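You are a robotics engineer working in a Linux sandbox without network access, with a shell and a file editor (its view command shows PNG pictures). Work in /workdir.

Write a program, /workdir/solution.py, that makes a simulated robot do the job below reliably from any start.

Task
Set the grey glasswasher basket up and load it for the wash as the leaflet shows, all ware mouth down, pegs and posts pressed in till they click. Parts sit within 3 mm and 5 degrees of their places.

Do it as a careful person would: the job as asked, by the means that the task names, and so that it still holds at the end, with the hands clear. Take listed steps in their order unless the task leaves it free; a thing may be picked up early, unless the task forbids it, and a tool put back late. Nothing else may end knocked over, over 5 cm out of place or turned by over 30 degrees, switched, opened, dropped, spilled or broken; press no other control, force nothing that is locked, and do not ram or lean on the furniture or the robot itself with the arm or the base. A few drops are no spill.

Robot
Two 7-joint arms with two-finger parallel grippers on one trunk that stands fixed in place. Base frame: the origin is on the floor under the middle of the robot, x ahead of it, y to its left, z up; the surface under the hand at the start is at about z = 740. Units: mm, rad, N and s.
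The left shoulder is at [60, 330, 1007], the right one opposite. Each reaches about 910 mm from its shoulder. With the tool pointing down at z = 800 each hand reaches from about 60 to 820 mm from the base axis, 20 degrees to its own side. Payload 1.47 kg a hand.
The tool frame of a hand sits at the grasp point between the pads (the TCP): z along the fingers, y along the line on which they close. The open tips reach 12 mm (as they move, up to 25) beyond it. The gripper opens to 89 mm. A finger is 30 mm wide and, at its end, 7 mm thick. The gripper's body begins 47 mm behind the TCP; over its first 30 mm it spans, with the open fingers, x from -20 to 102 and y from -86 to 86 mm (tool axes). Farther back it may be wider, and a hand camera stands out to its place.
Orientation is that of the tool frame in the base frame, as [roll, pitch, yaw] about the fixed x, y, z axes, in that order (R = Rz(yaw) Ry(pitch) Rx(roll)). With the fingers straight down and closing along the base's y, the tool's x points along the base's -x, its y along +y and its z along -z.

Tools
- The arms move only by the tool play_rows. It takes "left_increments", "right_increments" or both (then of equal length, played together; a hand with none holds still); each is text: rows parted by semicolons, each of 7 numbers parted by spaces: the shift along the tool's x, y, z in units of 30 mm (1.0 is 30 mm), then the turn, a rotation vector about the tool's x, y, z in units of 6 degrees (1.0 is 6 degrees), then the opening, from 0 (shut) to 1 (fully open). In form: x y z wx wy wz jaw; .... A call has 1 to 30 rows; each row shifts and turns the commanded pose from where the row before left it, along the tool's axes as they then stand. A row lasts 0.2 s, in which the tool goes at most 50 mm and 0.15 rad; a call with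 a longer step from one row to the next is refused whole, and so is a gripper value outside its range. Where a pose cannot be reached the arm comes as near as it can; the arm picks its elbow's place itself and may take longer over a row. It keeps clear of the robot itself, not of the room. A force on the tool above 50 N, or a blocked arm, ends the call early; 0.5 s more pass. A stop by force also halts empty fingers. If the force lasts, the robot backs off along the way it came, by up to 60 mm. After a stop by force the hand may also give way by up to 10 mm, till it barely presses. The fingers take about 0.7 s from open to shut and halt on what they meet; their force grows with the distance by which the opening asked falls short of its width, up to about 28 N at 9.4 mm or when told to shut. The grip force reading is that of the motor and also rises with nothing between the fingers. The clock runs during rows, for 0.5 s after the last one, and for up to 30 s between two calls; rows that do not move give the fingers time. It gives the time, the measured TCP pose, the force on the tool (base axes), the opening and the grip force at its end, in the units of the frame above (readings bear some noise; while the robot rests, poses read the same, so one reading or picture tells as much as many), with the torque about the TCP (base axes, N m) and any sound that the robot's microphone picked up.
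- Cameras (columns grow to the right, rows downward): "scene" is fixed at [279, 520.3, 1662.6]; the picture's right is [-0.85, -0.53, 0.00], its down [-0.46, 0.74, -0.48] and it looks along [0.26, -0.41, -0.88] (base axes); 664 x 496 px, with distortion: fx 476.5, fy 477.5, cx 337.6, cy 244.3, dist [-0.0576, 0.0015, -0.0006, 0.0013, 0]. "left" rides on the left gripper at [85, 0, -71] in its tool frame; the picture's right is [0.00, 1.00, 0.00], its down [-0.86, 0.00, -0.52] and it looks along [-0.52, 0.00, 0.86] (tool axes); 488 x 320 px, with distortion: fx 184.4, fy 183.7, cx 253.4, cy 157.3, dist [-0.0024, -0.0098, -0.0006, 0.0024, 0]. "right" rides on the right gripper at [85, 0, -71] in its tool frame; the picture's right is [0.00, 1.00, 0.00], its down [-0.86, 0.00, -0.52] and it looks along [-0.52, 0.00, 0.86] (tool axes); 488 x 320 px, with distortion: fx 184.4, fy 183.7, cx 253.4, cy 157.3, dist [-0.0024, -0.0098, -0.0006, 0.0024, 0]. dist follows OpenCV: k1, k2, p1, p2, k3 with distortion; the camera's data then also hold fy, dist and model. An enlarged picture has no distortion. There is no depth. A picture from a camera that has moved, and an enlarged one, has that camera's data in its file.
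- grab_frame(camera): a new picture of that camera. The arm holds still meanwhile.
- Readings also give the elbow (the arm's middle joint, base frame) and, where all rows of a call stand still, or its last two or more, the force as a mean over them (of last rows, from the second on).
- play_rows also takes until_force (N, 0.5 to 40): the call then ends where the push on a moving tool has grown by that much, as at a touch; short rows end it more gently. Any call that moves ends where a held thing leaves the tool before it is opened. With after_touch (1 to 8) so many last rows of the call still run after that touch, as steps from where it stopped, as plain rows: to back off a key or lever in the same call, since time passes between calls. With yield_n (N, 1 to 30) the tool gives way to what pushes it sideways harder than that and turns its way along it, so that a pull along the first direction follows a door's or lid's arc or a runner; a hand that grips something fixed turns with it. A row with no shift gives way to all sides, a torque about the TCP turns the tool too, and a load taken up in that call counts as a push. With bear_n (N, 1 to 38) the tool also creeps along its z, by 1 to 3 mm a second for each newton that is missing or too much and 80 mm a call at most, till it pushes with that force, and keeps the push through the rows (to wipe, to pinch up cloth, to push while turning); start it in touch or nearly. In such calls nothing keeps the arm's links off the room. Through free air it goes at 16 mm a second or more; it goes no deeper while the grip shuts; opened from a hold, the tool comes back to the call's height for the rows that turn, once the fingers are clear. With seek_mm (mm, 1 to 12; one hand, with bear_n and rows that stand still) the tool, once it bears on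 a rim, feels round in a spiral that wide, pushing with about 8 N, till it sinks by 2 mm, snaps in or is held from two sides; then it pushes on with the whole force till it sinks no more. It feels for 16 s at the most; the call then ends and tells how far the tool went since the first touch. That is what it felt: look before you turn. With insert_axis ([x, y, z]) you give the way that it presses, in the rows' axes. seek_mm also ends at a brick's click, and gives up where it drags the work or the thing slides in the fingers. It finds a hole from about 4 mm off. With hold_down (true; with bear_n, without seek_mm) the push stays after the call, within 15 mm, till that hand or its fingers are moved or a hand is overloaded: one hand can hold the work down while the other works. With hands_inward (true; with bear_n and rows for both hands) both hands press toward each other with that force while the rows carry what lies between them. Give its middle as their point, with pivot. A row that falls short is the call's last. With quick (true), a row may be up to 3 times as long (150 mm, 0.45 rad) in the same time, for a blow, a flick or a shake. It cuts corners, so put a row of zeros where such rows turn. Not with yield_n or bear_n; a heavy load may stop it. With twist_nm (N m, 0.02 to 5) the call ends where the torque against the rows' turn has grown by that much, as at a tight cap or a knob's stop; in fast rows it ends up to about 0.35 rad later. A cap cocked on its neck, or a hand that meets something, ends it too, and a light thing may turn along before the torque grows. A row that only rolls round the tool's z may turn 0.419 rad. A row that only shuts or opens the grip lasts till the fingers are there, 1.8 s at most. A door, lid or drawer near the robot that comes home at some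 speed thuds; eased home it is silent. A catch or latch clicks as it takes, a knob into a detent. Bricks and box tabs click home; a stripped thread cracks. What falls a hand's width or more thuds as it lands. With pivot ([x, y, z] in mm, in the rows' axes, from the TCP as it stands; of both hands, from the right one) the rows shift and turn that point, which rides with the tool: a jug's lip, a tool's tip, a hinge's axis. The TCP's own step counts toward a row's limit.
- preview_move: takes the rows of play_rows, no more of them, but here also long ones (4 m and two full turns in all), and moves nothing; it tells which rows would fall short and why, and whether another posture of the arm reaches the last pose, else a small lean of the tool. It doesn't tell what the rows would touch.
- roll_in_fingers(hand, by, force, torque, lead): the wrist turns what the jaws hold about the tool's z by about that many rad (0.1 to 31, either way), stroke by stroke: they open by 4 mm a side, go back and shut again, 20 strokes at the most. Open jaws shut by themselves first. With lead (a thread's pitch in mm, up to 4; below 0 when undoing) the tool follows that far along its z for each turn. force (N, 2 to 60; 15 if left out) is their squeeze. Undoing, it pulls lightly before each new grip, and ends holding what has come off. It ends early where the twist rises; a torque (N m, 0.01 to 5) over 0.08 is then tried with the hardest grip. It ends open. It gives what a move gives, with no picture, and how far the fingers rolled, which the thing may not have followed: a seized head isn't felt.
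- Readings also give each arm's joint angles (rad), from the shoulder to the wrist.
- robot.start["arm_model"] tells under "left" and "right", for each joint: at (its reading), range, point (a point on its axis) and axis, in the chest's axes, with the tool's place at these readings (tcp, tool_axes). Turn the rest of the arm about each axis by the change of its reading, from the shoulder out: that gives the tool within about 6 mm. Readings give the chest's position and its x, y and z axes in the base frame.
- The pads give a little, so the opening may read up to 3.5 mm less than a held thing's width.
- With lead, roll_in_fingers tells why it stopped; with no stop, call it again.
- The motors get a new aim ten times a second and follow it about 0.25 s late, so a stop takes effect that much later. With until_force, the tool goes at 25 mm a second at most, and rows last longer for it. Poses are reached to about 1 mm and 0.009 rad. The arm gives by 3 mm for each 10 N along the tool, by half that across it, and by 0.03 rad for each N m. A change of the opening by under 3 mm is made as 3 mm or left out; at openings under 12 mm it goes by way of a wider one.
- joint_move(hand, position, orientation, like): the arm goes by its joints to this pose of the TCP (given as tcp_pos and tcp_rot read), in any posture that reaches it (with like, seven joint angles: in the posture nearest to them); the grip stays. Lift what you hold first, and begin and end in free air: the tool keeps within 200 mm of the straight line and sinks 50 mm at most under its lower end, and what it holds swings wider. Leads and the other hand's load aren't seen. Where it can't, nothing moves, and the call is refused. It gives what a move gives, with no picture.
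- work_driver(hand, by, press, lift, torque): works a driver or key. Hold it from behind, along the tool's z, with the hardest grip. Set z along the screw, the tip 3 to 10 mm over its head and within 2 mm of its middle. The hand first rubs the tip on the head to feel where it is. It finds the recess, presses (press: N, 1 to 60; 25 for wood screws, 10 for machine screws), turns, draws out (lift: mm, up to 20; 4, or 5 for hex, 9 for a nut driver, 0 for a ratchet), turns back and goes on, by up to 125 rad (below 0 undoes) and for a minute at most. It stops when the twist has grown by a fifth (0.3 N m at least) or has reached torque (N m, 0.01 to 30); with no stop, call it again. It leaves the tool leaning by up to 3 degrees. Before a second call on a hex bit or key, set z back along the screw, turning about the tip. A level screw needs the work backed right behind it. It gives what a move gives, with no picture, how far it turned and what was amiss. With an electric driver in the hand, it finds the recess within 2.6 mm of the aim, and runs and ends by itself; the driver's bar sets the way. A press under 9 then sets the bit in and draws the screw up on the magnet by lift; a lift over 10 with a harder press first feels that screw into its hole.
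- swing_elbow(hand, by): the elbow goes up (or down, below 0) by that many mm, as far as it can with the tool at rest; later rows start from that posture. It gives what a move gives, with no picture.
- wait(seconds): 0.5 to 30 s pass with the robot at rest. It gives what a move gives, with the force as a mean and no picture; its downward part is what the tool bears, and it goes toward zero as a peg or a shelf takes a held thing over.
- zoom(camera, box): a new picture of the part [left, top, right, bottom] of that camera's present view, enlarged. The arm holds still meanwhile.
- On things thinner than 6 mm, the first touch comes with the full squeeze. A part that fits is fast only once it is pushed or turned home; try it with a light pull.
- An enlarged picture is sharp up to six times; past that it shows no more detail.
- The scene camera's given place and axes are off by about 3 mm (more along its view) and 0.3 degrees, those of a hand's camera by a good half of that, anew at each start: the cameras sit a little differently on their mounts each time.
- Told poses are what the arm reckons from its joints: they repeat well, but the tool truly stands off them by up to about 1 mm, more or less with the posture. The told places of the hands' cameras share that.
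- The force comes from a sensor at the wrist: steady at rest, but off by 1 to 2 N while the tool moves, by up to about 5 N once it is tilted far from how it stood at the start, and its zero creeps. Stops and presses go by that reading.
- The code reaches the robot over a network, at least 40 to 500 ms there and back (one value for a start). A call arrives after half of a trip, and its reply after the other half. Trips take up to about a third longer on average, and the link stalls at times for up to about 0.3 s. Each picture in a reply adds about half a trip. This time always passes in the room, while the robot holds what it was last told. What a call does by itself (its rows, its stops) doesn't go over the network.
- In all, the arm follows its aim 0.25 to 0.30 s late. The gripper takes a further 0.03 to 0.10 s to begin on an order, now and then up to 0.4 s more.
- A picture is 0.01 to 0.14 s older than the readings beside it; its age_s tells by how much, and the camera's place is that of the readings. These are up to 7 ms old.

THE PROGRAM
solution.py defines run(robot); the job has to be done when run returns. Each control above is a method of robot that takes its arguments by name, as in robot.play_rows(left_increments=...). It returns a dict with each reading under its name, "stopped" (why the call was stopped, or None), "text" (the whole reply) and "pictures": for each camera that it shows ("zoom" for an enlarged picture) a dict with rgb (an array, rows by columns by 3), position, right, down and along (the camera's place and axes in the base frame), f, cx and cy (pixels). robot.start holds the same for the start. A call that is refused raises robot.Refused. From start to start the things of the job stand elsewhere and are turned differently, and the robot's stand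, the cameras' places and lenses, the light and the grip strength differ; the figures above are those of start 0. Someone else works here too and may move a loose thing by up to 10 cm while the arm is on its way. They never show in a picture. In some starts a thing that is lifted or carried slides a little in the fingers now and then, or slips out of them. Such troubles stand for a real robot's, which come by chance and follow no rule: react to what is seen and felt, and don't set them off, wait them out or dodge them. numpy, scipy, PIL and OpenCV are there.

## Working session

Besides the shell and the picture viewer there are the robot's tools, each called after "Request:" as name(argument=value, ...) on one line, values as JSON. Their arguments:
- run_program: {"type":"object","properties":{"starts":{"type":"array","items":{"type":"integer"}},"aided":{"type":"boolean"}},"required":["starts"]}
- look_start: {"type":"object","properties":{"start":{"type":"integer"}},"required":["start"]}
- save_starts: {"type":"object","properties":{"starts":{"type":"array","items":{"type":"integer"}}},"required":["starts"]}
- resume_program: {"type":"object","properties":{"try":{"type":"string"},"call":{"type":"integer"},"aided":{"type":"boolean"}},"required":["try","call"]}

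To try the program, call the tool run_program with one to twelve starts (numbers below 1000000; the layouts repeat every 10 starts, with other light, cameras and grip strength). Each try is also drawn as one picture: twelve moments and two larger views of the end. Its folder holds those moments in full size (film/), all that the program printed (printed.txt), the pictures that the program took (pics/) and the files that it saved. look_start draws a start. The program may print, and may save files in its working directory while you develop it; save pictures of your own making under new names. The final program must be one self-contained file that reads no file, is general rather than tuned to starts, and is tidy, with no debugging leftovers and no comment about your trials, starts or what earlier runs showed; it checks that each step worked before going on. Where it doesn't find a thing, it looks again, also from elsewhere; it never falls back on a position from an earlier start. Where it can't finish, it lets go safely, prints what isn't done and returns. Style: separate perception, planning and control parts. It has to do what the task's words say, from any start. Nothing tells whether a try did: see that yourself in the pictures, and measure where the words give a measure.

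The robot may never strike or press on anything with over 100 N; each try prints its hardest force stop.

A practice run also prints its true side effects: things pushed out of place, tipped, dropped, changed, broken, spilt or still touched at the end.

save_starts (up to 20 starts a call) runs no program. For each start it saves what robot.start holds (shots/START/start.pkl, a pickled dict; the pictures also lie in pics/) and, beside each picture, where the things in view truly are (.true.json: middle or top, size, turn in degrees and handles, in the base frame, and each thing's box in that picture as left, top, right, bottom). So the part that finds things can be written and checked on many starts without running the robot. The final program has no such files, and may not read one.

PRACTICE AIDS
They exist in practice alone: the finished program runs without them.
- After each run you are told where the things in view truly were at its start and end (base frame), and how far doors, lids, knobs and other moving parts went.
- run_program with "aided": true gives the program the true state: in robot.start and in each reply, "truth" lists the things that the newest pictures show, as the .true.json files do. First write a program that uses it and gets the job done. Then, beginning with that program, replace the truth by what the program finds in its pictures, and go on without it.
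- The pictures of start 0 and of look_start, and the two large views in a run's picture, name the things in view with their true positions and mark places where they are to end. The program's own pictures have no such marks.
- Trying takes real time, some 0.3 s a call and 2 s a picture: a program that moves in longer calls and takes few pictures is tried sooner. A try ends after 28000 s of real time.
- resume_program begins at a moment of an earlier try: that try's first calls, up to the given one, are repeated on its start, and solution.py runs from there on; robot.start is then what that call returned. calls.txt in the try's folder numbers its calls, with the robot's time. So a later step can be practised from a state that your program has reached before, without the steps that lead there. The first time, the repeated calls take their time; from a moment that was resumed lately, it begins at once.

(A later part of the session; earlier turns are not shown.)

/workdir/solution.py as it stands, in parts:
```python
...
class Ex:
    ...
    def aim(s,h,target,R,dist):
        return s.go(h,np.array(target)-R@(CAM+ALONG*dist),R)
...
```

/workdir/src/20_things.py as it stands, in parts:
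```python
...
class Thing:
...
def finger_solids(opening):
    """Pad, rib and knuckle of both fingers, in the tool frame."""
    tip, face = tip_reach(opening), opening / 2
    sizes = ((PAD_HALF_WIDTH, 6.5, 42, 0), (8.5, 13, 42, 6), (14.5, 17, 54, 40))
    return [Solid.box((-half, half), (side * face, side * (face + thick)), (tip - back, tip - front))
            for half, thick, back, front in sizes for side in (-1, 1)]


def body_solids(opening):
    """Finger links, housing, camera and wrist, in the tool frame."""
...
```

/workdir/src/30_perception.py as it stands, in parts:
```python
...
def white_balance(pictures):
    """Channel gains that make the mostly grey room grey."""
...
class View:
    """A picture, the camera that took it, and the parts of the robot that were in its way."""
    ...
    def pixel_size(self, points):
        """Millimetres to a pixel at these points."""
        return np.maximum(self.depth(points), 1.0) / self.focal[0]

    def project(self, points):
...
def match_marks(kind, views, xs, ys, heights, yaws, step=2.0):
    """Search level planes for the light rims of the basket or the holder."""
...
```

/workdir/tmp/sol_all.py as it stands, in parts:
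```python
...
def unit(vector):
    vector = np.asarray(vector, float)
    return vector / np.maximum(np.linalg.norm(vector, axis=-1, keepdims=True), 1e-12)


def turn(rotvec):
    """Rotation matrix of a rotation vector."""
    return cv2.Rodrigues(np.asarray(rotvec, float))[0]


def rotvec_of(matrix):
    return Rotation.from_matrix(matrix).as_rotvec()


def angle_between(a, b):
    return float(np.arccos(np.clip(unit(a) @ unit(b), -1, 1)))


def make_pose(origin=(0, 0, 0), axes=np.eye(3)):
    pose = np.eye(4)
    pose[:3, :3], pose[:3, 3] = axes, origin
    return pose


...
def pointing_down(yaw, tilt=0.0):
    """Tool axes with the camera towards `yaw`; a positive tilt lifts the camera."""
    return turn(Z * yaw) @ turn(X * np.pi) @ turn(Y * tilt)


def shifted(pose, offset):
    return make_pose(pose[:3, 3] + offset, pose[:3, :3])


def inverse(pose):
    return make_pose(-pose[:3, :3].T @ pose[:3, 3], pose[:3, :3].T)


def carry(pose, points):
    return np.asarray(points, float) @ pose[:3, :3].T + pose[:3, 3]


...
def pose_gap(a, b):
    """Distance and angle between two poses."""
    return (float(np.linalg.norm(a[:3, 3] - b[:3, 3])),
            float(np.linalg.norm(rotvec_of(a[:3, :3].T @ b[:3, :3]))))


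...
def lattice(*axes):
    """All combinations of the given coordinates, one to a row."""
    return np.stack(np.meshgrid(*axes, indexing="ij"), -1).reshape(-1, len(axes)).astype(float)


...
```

```bash
cd /workdir; cat > src/40_kinematics.py <<'E'
# =============================================================================
# Planning: what the arms reach
# =============================================================================

class Chain:
    """The joints of one arm, from the model that the robot tells at the start."""

    WRIST_BACK = 247.0     # from the TCP back to the level of the sixth joint
    WRIST_ASIDE = 76.0     # from the tool's axis to the sixth joint
    LONGEST = 628.0        # from the shoulder to the sixth joint, a little short of stretched

    def __init__(self, start, side):
        model = start["arm_model"][side]
        chest = make_pose(start["chest position"], np.transpose(start["chest axes"]))
        self.zero = np.array(model["at"])
        self.low, self.high = np.transpose(model["range"])
        self.points = carry(chest, model["point"])
        self.axes = unit(np.array(model["axis"]) @ chest[:3, :3].T)
        self.tool = chest @ make_pose(model["tcp"], Rotation.from_matrix(np.transpose(model["tool_axes"])).as_matrix())
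        self.shoulder = self.points[0]
        self.base_sense = np.sign(self.axes[0, 2])

    def forward(self, joints):
        """The tool's pose and the Jacobian, whose shifts count in units of 300 mm."""
        pose, points, axes = np.eye(4), [], []
        for point, axis, angle in zip(self.points, self.axes, joints - self.zero):
            points.append(carry(pose, point))
            axes.append(pose[:3, :3] @ axis)
            spin = turn(axis * angle)
            pose = pose @ make_pose(point - spin @ point, spin)
        pose = pose @ self.tool
        return pose, np.vstack([np.cross(axes, pose[:3, 3] - points).T / 300, np.transpose(axes)])

    def approach(self, joints, goal, rounds, level_elbow=False):
        """Joint angles nearer to the goal, with no regard to the last joint's range."""
        for _ in range(rounds):
            pose, jacobian = self.forward(joints)
            error = np.r_[(goal[:3, 3] - pose[:3, 3]) / 300, rotvec_of(goal[:3, :3] @ pose[:3, :3].T)]
            if level_elbow:
                jacobian, error = np.vstack([jacobian, np.eye(7)[2]]), np.r_[error, -joints[2]]
            if np.abs(error).max() < 5e-4:
                return joints, True
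            step = jacobian.T @ np.linalg.solve(jacobian @ jacobian.T + 2e-4 * np.eye(len(error)), error)
            joints = joints + step * min(1, 0.5 / np.abs(step).max())
            joints[:6] = np.clip(joints[:6], self.low[:6] + 0.03, self.high[:6] - 0.03)
        return joints, False

    def posture(self, goal):
        """Elbow-up joint angles for a tool pose, or None if it is out of easy reach."""
        if self.slack(goal) < 0:
            return None
        wrist = goal[:3, 3] - self.WRIST_BACK * goal[:3, 2] - self.shoulder
        joints = np.array([self.base_sense * np.arctan2(wrist[1], wrist[0]), 0.3, 0, 1.6, 0, 1.2, 0])
        start = self.forward(joints)[0]
        for pose in blend(start, goal, 0.5, 300):
            joints, _ = self.approach(joints, pose, 2, True)
        joints, reached = self.approach(joints, goal, 15, True)
        joints[6] = (joints[6] + np.pi) % (2 * np.pi) - np.pi
        easy = abs(joints[6]) < self.high[6] - 0.35 and joints[5] > 0.2 and joints[3] < 2.65 and abs(joints[4]) < 2.2
        return joints if reached and easy else None

    def slack(self, tools):
        """Roughly by how much the arm could still stretch at these tool poses."""
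        along = tools[..., :3, 2]
        way = self.shoulder - (tools[..., :3, 3] - self.WRIST_BACK * along)
        across = way - along * (way * along).sum(-1, keepdims=True)
        return self.LONGEST - np.linalg.norm(way - self.WRIST_ASIDE * unit(across), axis=-1)

    def winding(self, joints, start, goal):
        """The extra roll (none or a full turn) that keeps the last joint in range on the way."""
        for pose in blend(start, goal, 0.3, 100):
            joints, _ = self.approach(joints, pose, 3)
        pose, jacobian = self.forward(joints)
        return -2 * np.pi * np.round(joints[6] / (2 * np.pi)) * np.sign(jacobian[3:, 6] @ pose[:3, 2])


def swing_and_roll(start, goal):
    """Split the turn between two poses into a swing of the tool's z and a roll about it."""
    swing = unit(np.cross(start[:3, 2], goal[:3, 2])) * angle_between(start[:3, 2], goal[:3, 2])
    rest = (turn(swing) @ start[:3, :3]).T @ goal[:3, :3]
    return swing, np.arctan2(rest[1, 0], rest[0, 0])


def blend(start, goal, angle_step, step, extra_roll=0.0, eased=False):
    """Poses from the start (left out) to the goal, no farther apart than the steps."""
    swing, roll = swing_and_roll(start, goal)
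    roll += extra_roll
    way = goal[:3, 3] - start[:3, 3]
    length = max(np.linalg.norm(way) / step, np.hypot(np.linalg.norm(swing), roll) / angle_step, 1e-3)
    strides = np.ones(int(np.ceil(length)))
    if eased and length > 1:
        strides = np.r_[0.35, 0.7, np.ones(int(np.ceil(max(length - 2.1, 0)))), 0.7, 0.35]
    return [make_pose(start[:3, 3] + share * way, turn(share * swing) @ start[:3, :3] @ turn(share * roll * Z))
            for share in np.cumsum(strides) / strides.sum()]


E
cat > src/60_control.py <<'E'
# =============================================================================
# Control
# =============================================================================

class Trouble(Exception):
    """A step did not work out; the job looks again and retries."""


class Arm:
    """One arm with its gripper and camera."""

    def __init__(self, rig, side):
        self.rig, self.side = rig, side
        self.chain = Chain(rig.robot.start, side)
        self.aim = self.pose            # the commanded pose, which rows add to
        self.jaw = FULL_OPENING         # the commanded opening
        self.held = None                # what it holds, posed in the tool frame
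        self.gains = white_balance([rig.robot.start["pictures"][side]])
        self.mount_error = np.zeros(3)

    def reading(self, name):
        return np.array(self.rig.readings[f"{self.side}_{name}"], float)

    @property
    def pose(self):
        return make_pose(self.reading("tcp_pos"), Rotation.from_euler("xyz", self.reading("tcp_rot")).as_matrix())

    @property
    def opening(self):
        return float(self.reading("gripper_width"))

    @property
    def load(self):
        """The held thing where it is now."""
        return Thing(self.held.kind, self.pose @ self.held.pose)

    @property
    def solids(self):
        return [solid.at(self.pose) for solid in finger_solids(self.opening) + body_solids(self.opening)]

    def play(self, poses, **options):
        """Run through the poses, one to a row; tells whether the way was gone to its end."""
        poses = list(poses)
        for first in range(0, len(poses), 30):
            rows = []
            for pose in poses[first:first + 30]:
                step = inverse(self.aim) @ pose
                numbers = [*step[:3, 3] / 30, *rotvec_of(step[:3, :3]) / (6 * DEG), self.jaw / FULL_OPENING]
                rows.append(" ".join(f"{number:.5f}" for number in numbers))
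                self.aim = pose
            reply = self.rig.call("play_rows", **{f"{self.side}_increments": ";".join(rows)}, **options)
            if reply["stopped"]:
                self.aim = self.pose
                return False
        return True

    def move(self, goal, step=30.0, angle_step=0.12, extra_roll=0.0, **options):
        """Go straight to a pose in free air; tells whether the tool got there."""
        finished = self.play(blend(self.aim, goal, angle_step, step, extra_roll, eased=True), **options)
        distance, angle = pose_gap(self.pose, goal)
        if distance > 1.3 or angle > 0.015:
            self.aim = self.pose
        return finished and distance < 6 and angle < 0.05

    def settle(self, goal):
        """Go to a pose, and take up what the arm stops short by."""
        if not self.move(goal, 12.0, 0.06):
            raise Trouble(f"the {self.side} hand did not get into place")
        for _ in range(2):
            pose = self.pose
            distance, angle = pose_gap(pose, goal)
            if distance < 0.7 and angle < 0.006:
                return
            self.play([make_pose(self.aim[:3, 3] + 0.7 * (goal - pose)[:3, 3],
                                 turn(0.7 * rotvec_of(goal[:3, :3] @ pose[:3, :3].T)) @ self.aim[:3, :3])])

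    def feel(self, goal, force, step=1.5):
        """Creep towards a pose; tells whether something stopped the tool."""
        return not self.play(blend(self.aim, goal, 0.03, step), until_force=force)

    def set_jaw(self, opening):
        self.jaw = float(np.clip(opening, 0, FULL_OPENING))
        self.play([self.aim] * 2)

    def change_posture(self, goal):
        """Go by the joints to a pose in free air, into the elbow-up posture."""
        joints = self.chain.posture(goal)
        self.rig.call("joint_move", hand=self.side, position=goal[:3, 3].tolist(),
                      orientation=Rotation.from_matrix(goal[:3, :3]).as_euler("xyz").tolist(), like=joints.tolist())
        self.aim = self.pose

    def travel(self, goal, height, step=36.0):
        """Go to a pose by way of a TCP height at which the hand is clear of everything."""
        def lifted(pose):
            return shifted(pose, Z * max(0.0, height - pose[2, 3]))

        over = lifted(goal)
        way = [lifted(self.aim), over, goal]
        extra_roll = self.chain.winding(self.reading("joint angles"), way[0], over)
        poses, last = [], self.aim
        for pose in way:
            if pose is over or max(pose_gap(last, pose)) > 1e-6:
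                poses += blend(last, pose, 0.14, step, extra_roll if pose is over else 0.0, eased=True)
                last = pose
        self.play(poses)
        if not self.move(goal) if pose_gap(self.pose, goal)[0] > 1.3 else pose_gap(self.pose, goal)[1] > 0.05:
            raise Trouble(f"the {self.side} hand did not get there")

    def look(self, points=None, margin=10.0):
        """A view from the hand's camera: enlarged on the points, or else whole."""
        if points is None:
            picture = self.rig.call("grab_frame", camera=self.side)["pictures"][self.side]
        else:
            picture = self.rig.call("zoom", camera=self.side, box=self.frame_on(points, margin))["pictures"]["zoom"]
        blockers = [solid for arm in self.rig.arms for solid in arm.solids]
        blockers += [CAMERA_SOLID.at(arm.pose) for arm in self.rig.arms if arm is not self]
        return View(picture, self.gains, self.mount_error, blockers)

    def frame_on(self, points, margin):
        """The box in the hand camera's picture that holds the points."""
        picture = dict(self.rig.robot.start["pictures"][self.side])
        rest = make_pose(self.rig.robot.start[f"{self.side}_tcp_pos"],
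                         Rotation.from_euler("xyz", self.rig.robot.start[f"{self.side}_tcp_rot"]).as_matrix())
        view = View(picture, mount_error=self.mount_error)
        points = carry(rest @ inverse(self.pose), np.atleast_2d(points))
        pixels, pad = view.project(points), (margin / view.pixel_size(points))[:, None]
        low, high = np.clip((pixels - pad).min(0), 0, view.size), np.clip((pixels + pad).max(0), 0, view.size)
        size = view.size * np.clip(((high - low) / view.size).max(), 1 / 6, 0.98)
        corner = np.clip((low + high - size) / 2, 0, view.size - size)
        return [round(float(value), 1) for value in (*corner, *(corner + size))]


class Rig:
    """The robot: its two arms and its newest readings."""

    def __init__(self, robot):
        self.robot = robot
        self.readings = dict(robot.start)
        self.last_reply = robot.start
        self.left, self.right = Arm(self, "left"), Arm(self, "right")
        self.arms = (self.left, self.right)

    def call(self, control, **arguments):
        try:
            self.last_reply = getattr(self.robot, control)(**arguments)
        except self.robot.Refused as refusal:
            for arm in self.arms:
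                arm.aim = arm.pose
            raise Trouble(f"{control} was refused: {refusal}") from refusal
        self.readings.update(self.last_reply)
        return self.last_reply

    def other(self, arm):
        return self.right if arm is self.left else self.left


E
cat > dev/e5.py <<'E'
def run(robot):
    rig=Rig(robot); out={}
    for arm,s in ((rig.right,-1),(rig.left,1)):
        arm.change_posture(make_pose((400,s*430,1050),pointing_down(0,0.4)))
    for arm,s in ((rig.right,-1),(rig.left,1)):
        V=[]
        arm.travel(make_pose((450,50+s*60,1020),pointing_down(0,31*DEG)),1000)
        v=arm.look(); arm.gains=white_balance([rig.last_reply['pictures'][arm.side]])
        b=match_marks(BASKET,[v],(450,750),(-200,250),[790],np.arange(-4,5,2)*DEG); b=fit(b,[v],LEVEL)
        c=b.pose[:3,3]; az=np.arctan2(c[1]-s*330,c[0]-60)
        for yaw,tilt,d in ((0,31,300),(1.3,31,280),(-1.3,31,280),(0,60,250),(0.7,5,250),(-0.7,5,250),(2.2,5,250),(-2.2,5,250)):
            R=pointing_down(az+yaw,tilt*DEG); T=make_pose(c-R@(CAMERA_PLACE+d*unit([-0.42,0,0.9])),R)
            q=arm.chain.posture(T)
            if q is None: continue
            try: arm.travel(T,900)
            except Trouble as e: print(e, rig.last_reply['stopped'],q.round(2),arm.reading('joint angles')); continue
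            arm.look(carry(b.pose,BASKET.marks[0]),5); V.append(('b',rig.last_reply['pictures']['zoom'],arm.pose,arm.opening))
            if yaw in (0,0.7):
                tips=carry(arm.pose,lattice((-16,16),(-55,55),(-10,12)))
                arm.look(tips,4); V.append(('f',rig.last_reply['pictures']['zoom'],arm.pose,arm.opening))
        out[arm.side]=(b.pose,V)
        arm.travel(make_pose((400,s*430,1050),pointing_down(0,0.4)),1000)
        print(arm.side,len(V),arm.reading('joint angles'))
    import pickle; pickle.dump(out,open('cal.pkl','wb'))
E
cat src/*.py dev/e5.py > solution.py
```

```text
(no output)
```

Request:
run_program(starts=[10,11,12,15,16,17,18,19,20,21,22,25])

```text
start 10: the program ran to its end; ended at 92 s after 46 calls; force stops 0; side effects: none; picture: runs/009_start10/film.png
truly, at the start (base frame, mm): 
truly, at the end (base frame, mm): 
right 9 [-0.63  -0.759  0.208  2.548  0.375  1.004 -0.595]
left 9 [-2.635  0.967  2.513  2.531 -0.578  1.091  0.188]

start 11: the program ran to its end; ended at 91 s after 46 calls; force stops 0; side effects: none; picture: runs/009_start11/film.png
truly, at the start (base frame, mm): 
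truly, at the end (base frame, mm): 
right 9 [ 2.720e-01 -8.460e-01 -4.780e-01  2.541e+00 -3.610e-01  1.000e+00
  2.000e-03]
left 9 [-2.306  1.182  2.381  2.484 -0.85   1.312  0.405]

start 12: the program ran to its end; ended at 105 s after 46 calls; force stops 0; side effects: none; picture: runs/009_start12/film.png
truly, at the start (base frame, mm): 
truly, at the end (base frame, mm): 
right 9 [ 0.283 -0.853 -0.492  2.545 -0.372  1.002  0.009]
left 9 [-2.384  1.124  2.403  2.496 -0.789  1.251  0.36 ]

start 15: the program ran to its end; ended at 64 s after 34 calls; force stops 0; side effects: none; picture: runs/009_start15/film.png
truly, at the start (base frame, mm): 
truly, at the end (base frame, mm): 
right 2 [-2.431  1.084  2.428  2.499 -0.749  1.218  0.328]
left 9 [-2.548  1.009  2.464  2.517 -0.651  1.134  0.237]

start 16: the program ran to its end; ended at 89 s after 43 calls; force stops 0; side effects: none; picture: runs/009_start16/film.png
truly, at the start (base frame, mm): 
truly, at the end (base frame, mm): 
right 9 [ 0.344 -0.881 -0.531  2.541 -0.424  1.021  0.058]
left 9 [-2.639  0.948  2.515  2.52  -0.564  1.089  0.169]

start 17: the program ran to its end; ended at 106 s after 47 calls; force stops 0; side effects: none; picture: runs/009_start17/film.png
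truly, at the start (base frame, mm): 
truly, at the end (base frame, mm): 
right 9 [-0.035 -0.763 -0.258  2.559 -0.096  0.942 -0.216]
left 9 [-2.464  1.068  2.428  2.51  -0.728  1.185  0.295]

start 18: the program ran to its end; ended at 60 s after 31 calls; force stops 0; side effects: none; picture: runs/009_start18/film.png
truly, at the start (base frame, mm): 
truly, at the end (base frame, mm): 
right 2 [-2.402  1.115  2.407  2.499 -0.773  1.239  0.339]
left 9 [-2.328  1.166  2.389  2.485 -0.834  1.297  0.389]

start 19: the program ran to its end; ended at 106 s after 48 calls; force stops 0; side effects: none; picture: runs/009_start19/film.png
truly, at the start (base frame, mm): 
truly, at the end (base frame, mm): 
right 9 [ 0.264 -0.845 -0.483  2.553 -0.358  0.986 -0.003]
left 9 [-2.279  1.21   2.381  2.484 -0.88   1.335  0.426]

start 20: the program ran to its end; ended at 92 s after 48 calls; force stops 0; side effects: none; picture: runs/009_start20/film.png
truly, at the start (base frame, mm): 
truly, at the end (base frame, mm): 
right 9 [-0.648 -0.766  0.218  2.543  0.382  1.016 -0.606]
left 9 [-2.632  0.967  2.512  2.527 -0.579  1.096  0.182]

start 21: the program ran to its end; ended at 96 s after 44 calls; force stops 0; side effects: none; picture: runs/009_start21/film.png
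truly, at the start (base frame, mm): 
truly, at the end (base frame, mm): 
right 9 [ 0.26  -0.848 -0.473  2.548 -0.356  0.997 -0.005]
left 9 [-2.304  1.183  2.384  2.484 -0.855  1.314  0.405]

start 22: the program ran to its end; ended at 101 s after 46 calls; force stops 0; side effects: none; picture: runs/009_start22/film.png
truly, at the start (base frame, mm): 
truly, at the end (base frame, mm): 
right 9 [ 0.283 -0.862 -0.487  2.548 -0.379  1.002  0.017]
left 9 [-2.377  1.138  2.405  2.494 -0.794  1.265  0.365]

start 25: the program ran to its end; ended at 60 s after 29 calls; force stops 0; side effects: none; picture: runs/009_start25/film.png
truly, at the start (base frame, mm): 
truly, at the end (base frame, mm): 
right 2 [-2.428  1.089  2.421  2.499 -0.749  1.22   0.321]
left 9 [-2.546  1.014  2.466  2.517 -0.653  1.138  0.239]
```

```bash
cd /workdir && ls && wc -l src/*.py dev/*.py && cat src/10_geometry.py src/20_things.py
```

```text
dev
pics
runs
shots
solution.py
src
start0
tmp
  159 src/10_geometry.py
  169 src/20_things.py
  397 src/30_perception.py
   96 src/40_kinematics.py
  156 src/60_control.py
   13 dev/e1.py
   13 dev/e2.py
   44 dev/e3.py
   43 dev/e4.py
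   24 dev/e5.py
   38 dev/exlib.py
   52 dev/fitdev.py
   23 dev/kin0.py
   38 dev/kinlib.py
   30 dev/meas.py
   30 dev/off.py
 1325 total
"""Set the glasswasher basket up and load it as its leaflet shows.

The file has five parts: geometry, the things of the job, perception, planning
and control, followed by the job itself. Units are mm, N and rad; a pose is a
4 x 4 matrix in the robot's base frame unless its name says otherwise.
"""
import itertools
from dataclasses import dataclass, field
from functools import cached_property

import cv2
import numpy as np
from scipy import ndimage
from scipy.spatial.transform import Rotation

# =============================================================================
# Geometry
# =============================================================================

X, Y, Z = np.eye(3)
DEG = np.pi / 180


def unit(vector):
    vector = np.asarray(vector, float)
    return vector / np.maximum(np.linalg.norm(vector, axis=-1, keepdims=True), 1e-12)


def turn(rotvec):
    """Rotation matrix of a rotation vector."""
    return cv2.Rodrigues(np.asarray(rotvec, float))[0]


def rotvec_of(matrix):
    return Rotation.from_matrix(matrix).as_rotvec()


def angle_between(a, b):
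    return float(np.arccos(np.clip(unit(a) @ unit(b), -1, 1)))


def make_pose(origin=(0, 0, 0), axes=np.eye(3)):
    pose = np.eye(4)
    pose[:3, :3], pose[:3, 3] = axes, origin
    return pose


def axes_along(z_axis, x_hint=X):
    """Right-handed axes with the given z, and x as near to the hint as may be."""
    z = unit(z_axis)
    x = x_hint - z * (z @ x_hint)
    if np.linalg.norm(x) < 1e-3:
        x = np.cross(z, np.roll(x_hint, 1))
    x = unit(x)
    return np.column_stack([x, np.cross(z, x), z])


def pointing_down(yaw, tilt=0.0):
    """Tool axes with the camera towards `yaw`; a positive tilt lifts the camera."""
    return turn(Z * yaw) @ turn(X * np.pi) @ turn(Y * tilt)


def shifted(pose, offset):
    return make_pose(pose[:3, 3] + offset, pose[:3, :3])


def inverse(pose):
    return make_pose(-pose[:3, :3].T @ pose[:3, 3], pose[:3, :3].T)


def carry(pose, points):
    return np.asarray(points, float) @ pose[:3, :3].T + pose[:3, 3]


def yaw_of(pose):
    return float(np.arctan2(pose[1, 0], pose[0, 0]))


def pose_gap(a, b):
    """Distance and angle between two poses."""
    return (float(np.linalg.norm(a[:3, 3] - b[:3, 3])),
            float(np.linalg.norm(rotvec_of(a[:3, :3].T @ b[:3, :3]))))


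def circle(radius, count, z=0.0):
    angles = np.arange(count) * 2 * np.pi / count
    return np.column_stack([radius * np.cos(angles), radius * np.sin(angles), np.full(count, z)])


def lattice(*axes):
    """All combinations of the given coordinates, one to a row."""
    return np.stack(np.meshgrid(*axes, indexing="ij"), -1).reshape(-1, len(axes)).astype(float)


@dataclass
class Solid:
    """A box, or a cylinder about its own z, given by its middle and half sizes."""
    pose: np.ndarray
    half: np.ndarray
    round: bool = False

    @staticmethod
    def box(xs, ys, zs):
        limits = np.array([xs, ys, zs], float)
        return Solid(make_pose(limits.mean(1)), np.ptp(limits, axis=1) / 2)

    @staticmethod
    def rod(x, y, zs, radius):
        half = np.array([radius, radius, abs(zs[1] - zs[0]) / 2])
        return Solid(make_pose((x, y, np.mean(zs))), half, True)

    def at(self, pose):
        return Solid(pose @ self.pose, self.half, self.round)

    def local(self, points):
        return (points - self.pose[:3, 3]) @ self.pose[:3, :3]

    def corners(self):
        return carry(self.pose, lattice(*[(-h, h) for h in self.half]))

    def skin(self, spacing):
        """Points spread over the faces of the bounding box."""
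        points = lattice(*[np.linspace(-h, h, int(np.ceil(2 * h / spacing)) + 1) for h in self.half])
        return carry(self.pose, points[(np.abs(points) > self.half - 1e-6).any(1)])

    def distance(self, points):
        """Signed distance of points from the surface."""
        local = self.local(points)
        if self.round:
            over = np.stack([np.hypot(local[..., 0], local[..., 1]), np.abs(local[..., 2])], -1) - self.half[1:]
        else:
            over = np.abs(local) - self.half
        return np.linalg.norm(np.maximum(over, 0), axis=-1) + np.minimum(over.max(-1), 0)

    def hides(self, eye, points, margin=0.0):
        """Whether the lines from the eye to the points pass through the solid."""
        start = self.local(eye)
        way = self.local(points) - start
        way = np.where(np.abs(way) < 1e-9, 1e-9, way)
        half = self.half + margin
        a, b = (-half - start) / way, (half - start) / way
        enter, leave = np.maximum(np.minimum(a, b).max(-1), 0), np.minimum(np.maximum(a, b).min(-1), 0.995)
        if self.round:
            square = (way[..., :2] ** 2).sum(-1)
            nearest = -(way[..., :2] @ start[:2]) / square
            spread = nearest ** 2 - (start[:2] @ start[:2] - half[0] ** 2) / square
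            root = np.sqrt(np.maximum(spread, 0))
            enter, leave = np.maximum(enter, nearest - root), np.minimum(leave, nearest + root)
        return enter < leave


def clearance(points, solids):
    """Distance of each point from the nearest of the solids."""
    result = np.full(points.shape[:-1], 1e3)
    for solid in solids:
        result = np.minimum(result, solid.distance(points))
    return result


# =============================================================================
# The things of the job and the gripper
# =============================================================================

@dataclass(eq=False)
class Kind:
    """The shape of a thing in its own frame, whose z points up once it is in place."""
    name: str
    colour: str
    solids: list
    pieces: list = field(default_factory=list)  # convex corner sets that make the silhouette
    marks: tuple = None                         # points on flat edges, and their outward directions
    profile: np.ndarray = None                  # z and radius of a round body, from the foot up
    stem: tuple = None                          # length and radius of the spigot under it

    @property
    def radius(self):
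        return self.profile[:, 1].max()

    @property
    def height(self):
        return self.profile[-1, 0]

    def radius_at(self, z):
        return np.interp(z, *self.profile.T)


@dataclass(eq=False)
class Thing:
    kind: Kind
    pose: np.ndarray
    score: float = 0.0

    @property
    def axis(self):
        return self.pose[:3, 2]

    @property
    def middle(self):
        return carry(self.pose, self.kind.solids[0].pose[:3, 3])

    @property
    def solids(self):
        return [solid.at(self.pose) for solid in self.kind.solids]


def revolved(profile):
    return np.vstack([circle(radius, 40, z) for z, radius in profile])


def spigot_part(name, colour, profile, length, radius):
    """A peg or post; its origin is the middle of the shoulder."""
    stem = [(-length, radius - 1.5), (1.5 - length, radius), (0, radius)]
    solids = [Solid.rod(0, 0, (0, profile[-1][0]), profile[0][1]), Solid.rod(0, 0, (-length, 0), radius)]
    return Kind(name, colour, solids, [revolved(profile), revolved(stem)],
                profile=np.array(profile, float), stem=(length, radius))


def ware(name, colour, height):
    """A tumbler, mouth down; its origin is the middle of the mouth."""
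    profile = [(0, 29), (height - 5, 23.4), (height, 21.6)]
    levels = np.linspace(0, height, 4)
    solids = [Solid.rod(0, 0, levels[[k, k + 1]], np.interp(levels[k], *np.transpose(profile))) for k in (1, 0, 2)]
    return Kind(name, colour, solids, [revolved(profile)], profile=np.array(profile, float))


def divider(name, colour, length):
    """A divider along its x; its origin is the middle of the upper edge."""
    plate = Solid.box((-length / 2, length / 2), (-1.5, 1.5), (-DIVIDER_HEIGHT, 0))
    return Kind(name, colour, [plate], [plate.corners()])


def ring_marks(x, y, z, radius, outward=1):
    directions = circle(1, 32)
    return directions * radius + (x, y, z), directions * outward


def line_marks(start, end, outward):
    count = int(np.linalg.norm(np.subtract(end, start)) / 4)
    return np.linspace(start, end, count), np.tile(np.array(outward, float), (count, 1))


def joined(marks):
    return tuple(np.vstack(column) for column in zip(*marks))


DIVIDER_HEIGHT = 46.0
BASKET_HEIGHT = 50.0
BASKET_DEPTH = 42.0
POST_SOCKETS = [(115.0, 121.0), (115.0, -121.0), (-115.0, 121.0), (-115.0, -121.0)]
PEG_SOCKETS = [(70.0, 123.6), (0.0, 123.6), (-70.0, 123.6)]


def basket_kind():
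    """The basket; its origin is the middle of the rim, the peg sockets lie towards +y."""
    depth = (-BASKET_HEIGHT, 0)
    solids = [Solid.box((-110, 110), (-116, 116), (-BASKET_HEIGHT, -BASKET_DEPTH))]
    marks = []
    for side in (-1, 1):
        solids += [Solid.box((side * 105, side * 110), (-116, 116), depth),
                   Solid.box((-110, 110), (side * 111, side * 116), depth)]
        for offset, outward in ((0, -side), (5.1, side)):
            x, y = side * (105 + offset), side * (111 + offset)
            marks += [line_marks((x, -102, 0), (x, 102, 0), outward * X),
                      line_marks((-96, y, 0), (96, y, 0), outward * Y)]
    for sockets, outer, bore, chamfer in ((POST_SOCKETS, 11.9, 6.2, 2.0), (PEG_SOCKETS, 8.3, 4.2, 1.5)):
        for x, y in sockets:
            solids.append(Solid.rod(x, y, depth, outer))
            marks += [ring_marks(x, y, 0, outer), ring_marks(x, y, -chamfer, bore, -1)]
    return Kind("basket", "light", solids, marks=joined(marks))


HOLDER_HEIGHT = 8.0
HOLDER_POST_CUPS = [(-57.3, y) for y in (-87.0, -29.0, 29.0, 87.0)]
HOLDER_PEG_CUPS = [(-115.5, y) for y in (-58.0, 0.0, 58.0)]


def holder_kind():
    """The board the parts come on; its origin lies on the plate under the nearest divider."""
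    solids = [Solid.box((-138, 168), (-112, 112), (-HOLDER_HEIGHT, 0))]
    solids += [Solid.box((x - 6, x + 6), (y - 8, y + 8), (0, 13)) for x in (0, 50, 100, 150) for y in (-79, 79)]
    marks = []
    for cups, outer, bore, top in ((HOLDER_POST_CUPS, 10.8, 6.8, 15.5), (HOLDER_PEG_CUPS, 7.9, 4.8, 12.5)):
        for x, y in cups:
            solids.append(Solid.rod(x, y, (0, top), outer))
            marks += [ring_marks(x, y, top, outer), ring_marks(x, y, top - 1, bore, -1)]
    return Kind("holder", "light", solids, marks=joined(marks))


BASKET = basket_kind()
HOLDER = holder_kind()
LONG_DIVIDER = divider("long divider", "blue", 221)
CROSS_DIVIDER = divider("cross divider", "yellow", 209)
PEGS = [spigot_part(f"{colour} peg", colour, [(0, 9), (17.5, 9), (22, 5.5)], 12, 3.85)
        for colour in ("red", "green", "orange")]
POST = spigot_part("post", "dark", [(0, 11), (51, 11), (56, 7.7)], 14, 5.85)
WARE = [ware("red beaker", "red", 76), ware("green glass", "green", 80), ware("amber glass", "orange", 74)]

PAD_HALF_WIDTH = 16.0
FULL_OPENING = 88.9
CAMERA_PLACE = np.array([85.0, 0.0, -71.0])
CAMERA_AXIS = np.array([-0.518, 0.0, 0.855])


def tip_reach(opening):
    """How far the fingertips stand beyond the TCP; they swing on links 55 mm long."""
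    return np.sqrt(55.0 ** 2 - (opening / 2 - 9) ** 2) - 29.9


def finger_solids(opening):
    """Pad, rib and knuckle of both fingers, in the tool frame."""
    tip, face = tip_reach(opening), opening / 2
    sizes = ((PAD_HALF_WIDTH, 6.5, 42, 0), (8.5, 13, 42, 6), (14.5, 17, 54, 40))
    return [Solid.box((-half, half), (side * face, side * (face + thick)), (tip - back, tip - front))
            for half, thick, back, front in sizes for side in (-1, 1)]


def body_solids(opening):
    """Finger links, housing, camera and wrist, in the tool frame."""
    tip, face = tip_reach(opening), opening / 2
    links = [Solid.box((-14.5, 14.5), (side * (face + 8), side * (face + reach)), (tip - back, tip - front))
             for reach, back, front in ((30, 66, 48), (42, 100, 58)) for side in (-1, 1)]
    return links + [Solid.box((-32, 32), (-54, 54), (-150, -47)), Solid.box((-58, -30), (-22, 22), (-122, -82)),
                    Solid.box((30, 88), (-8, 8), (-130, -102)), Solid.box((-45, 45), (-45, 45), (-290, -150))]


CAMERA_SOLID = Solid.box((72, 109), (-16, 16), (-102, -65))
```

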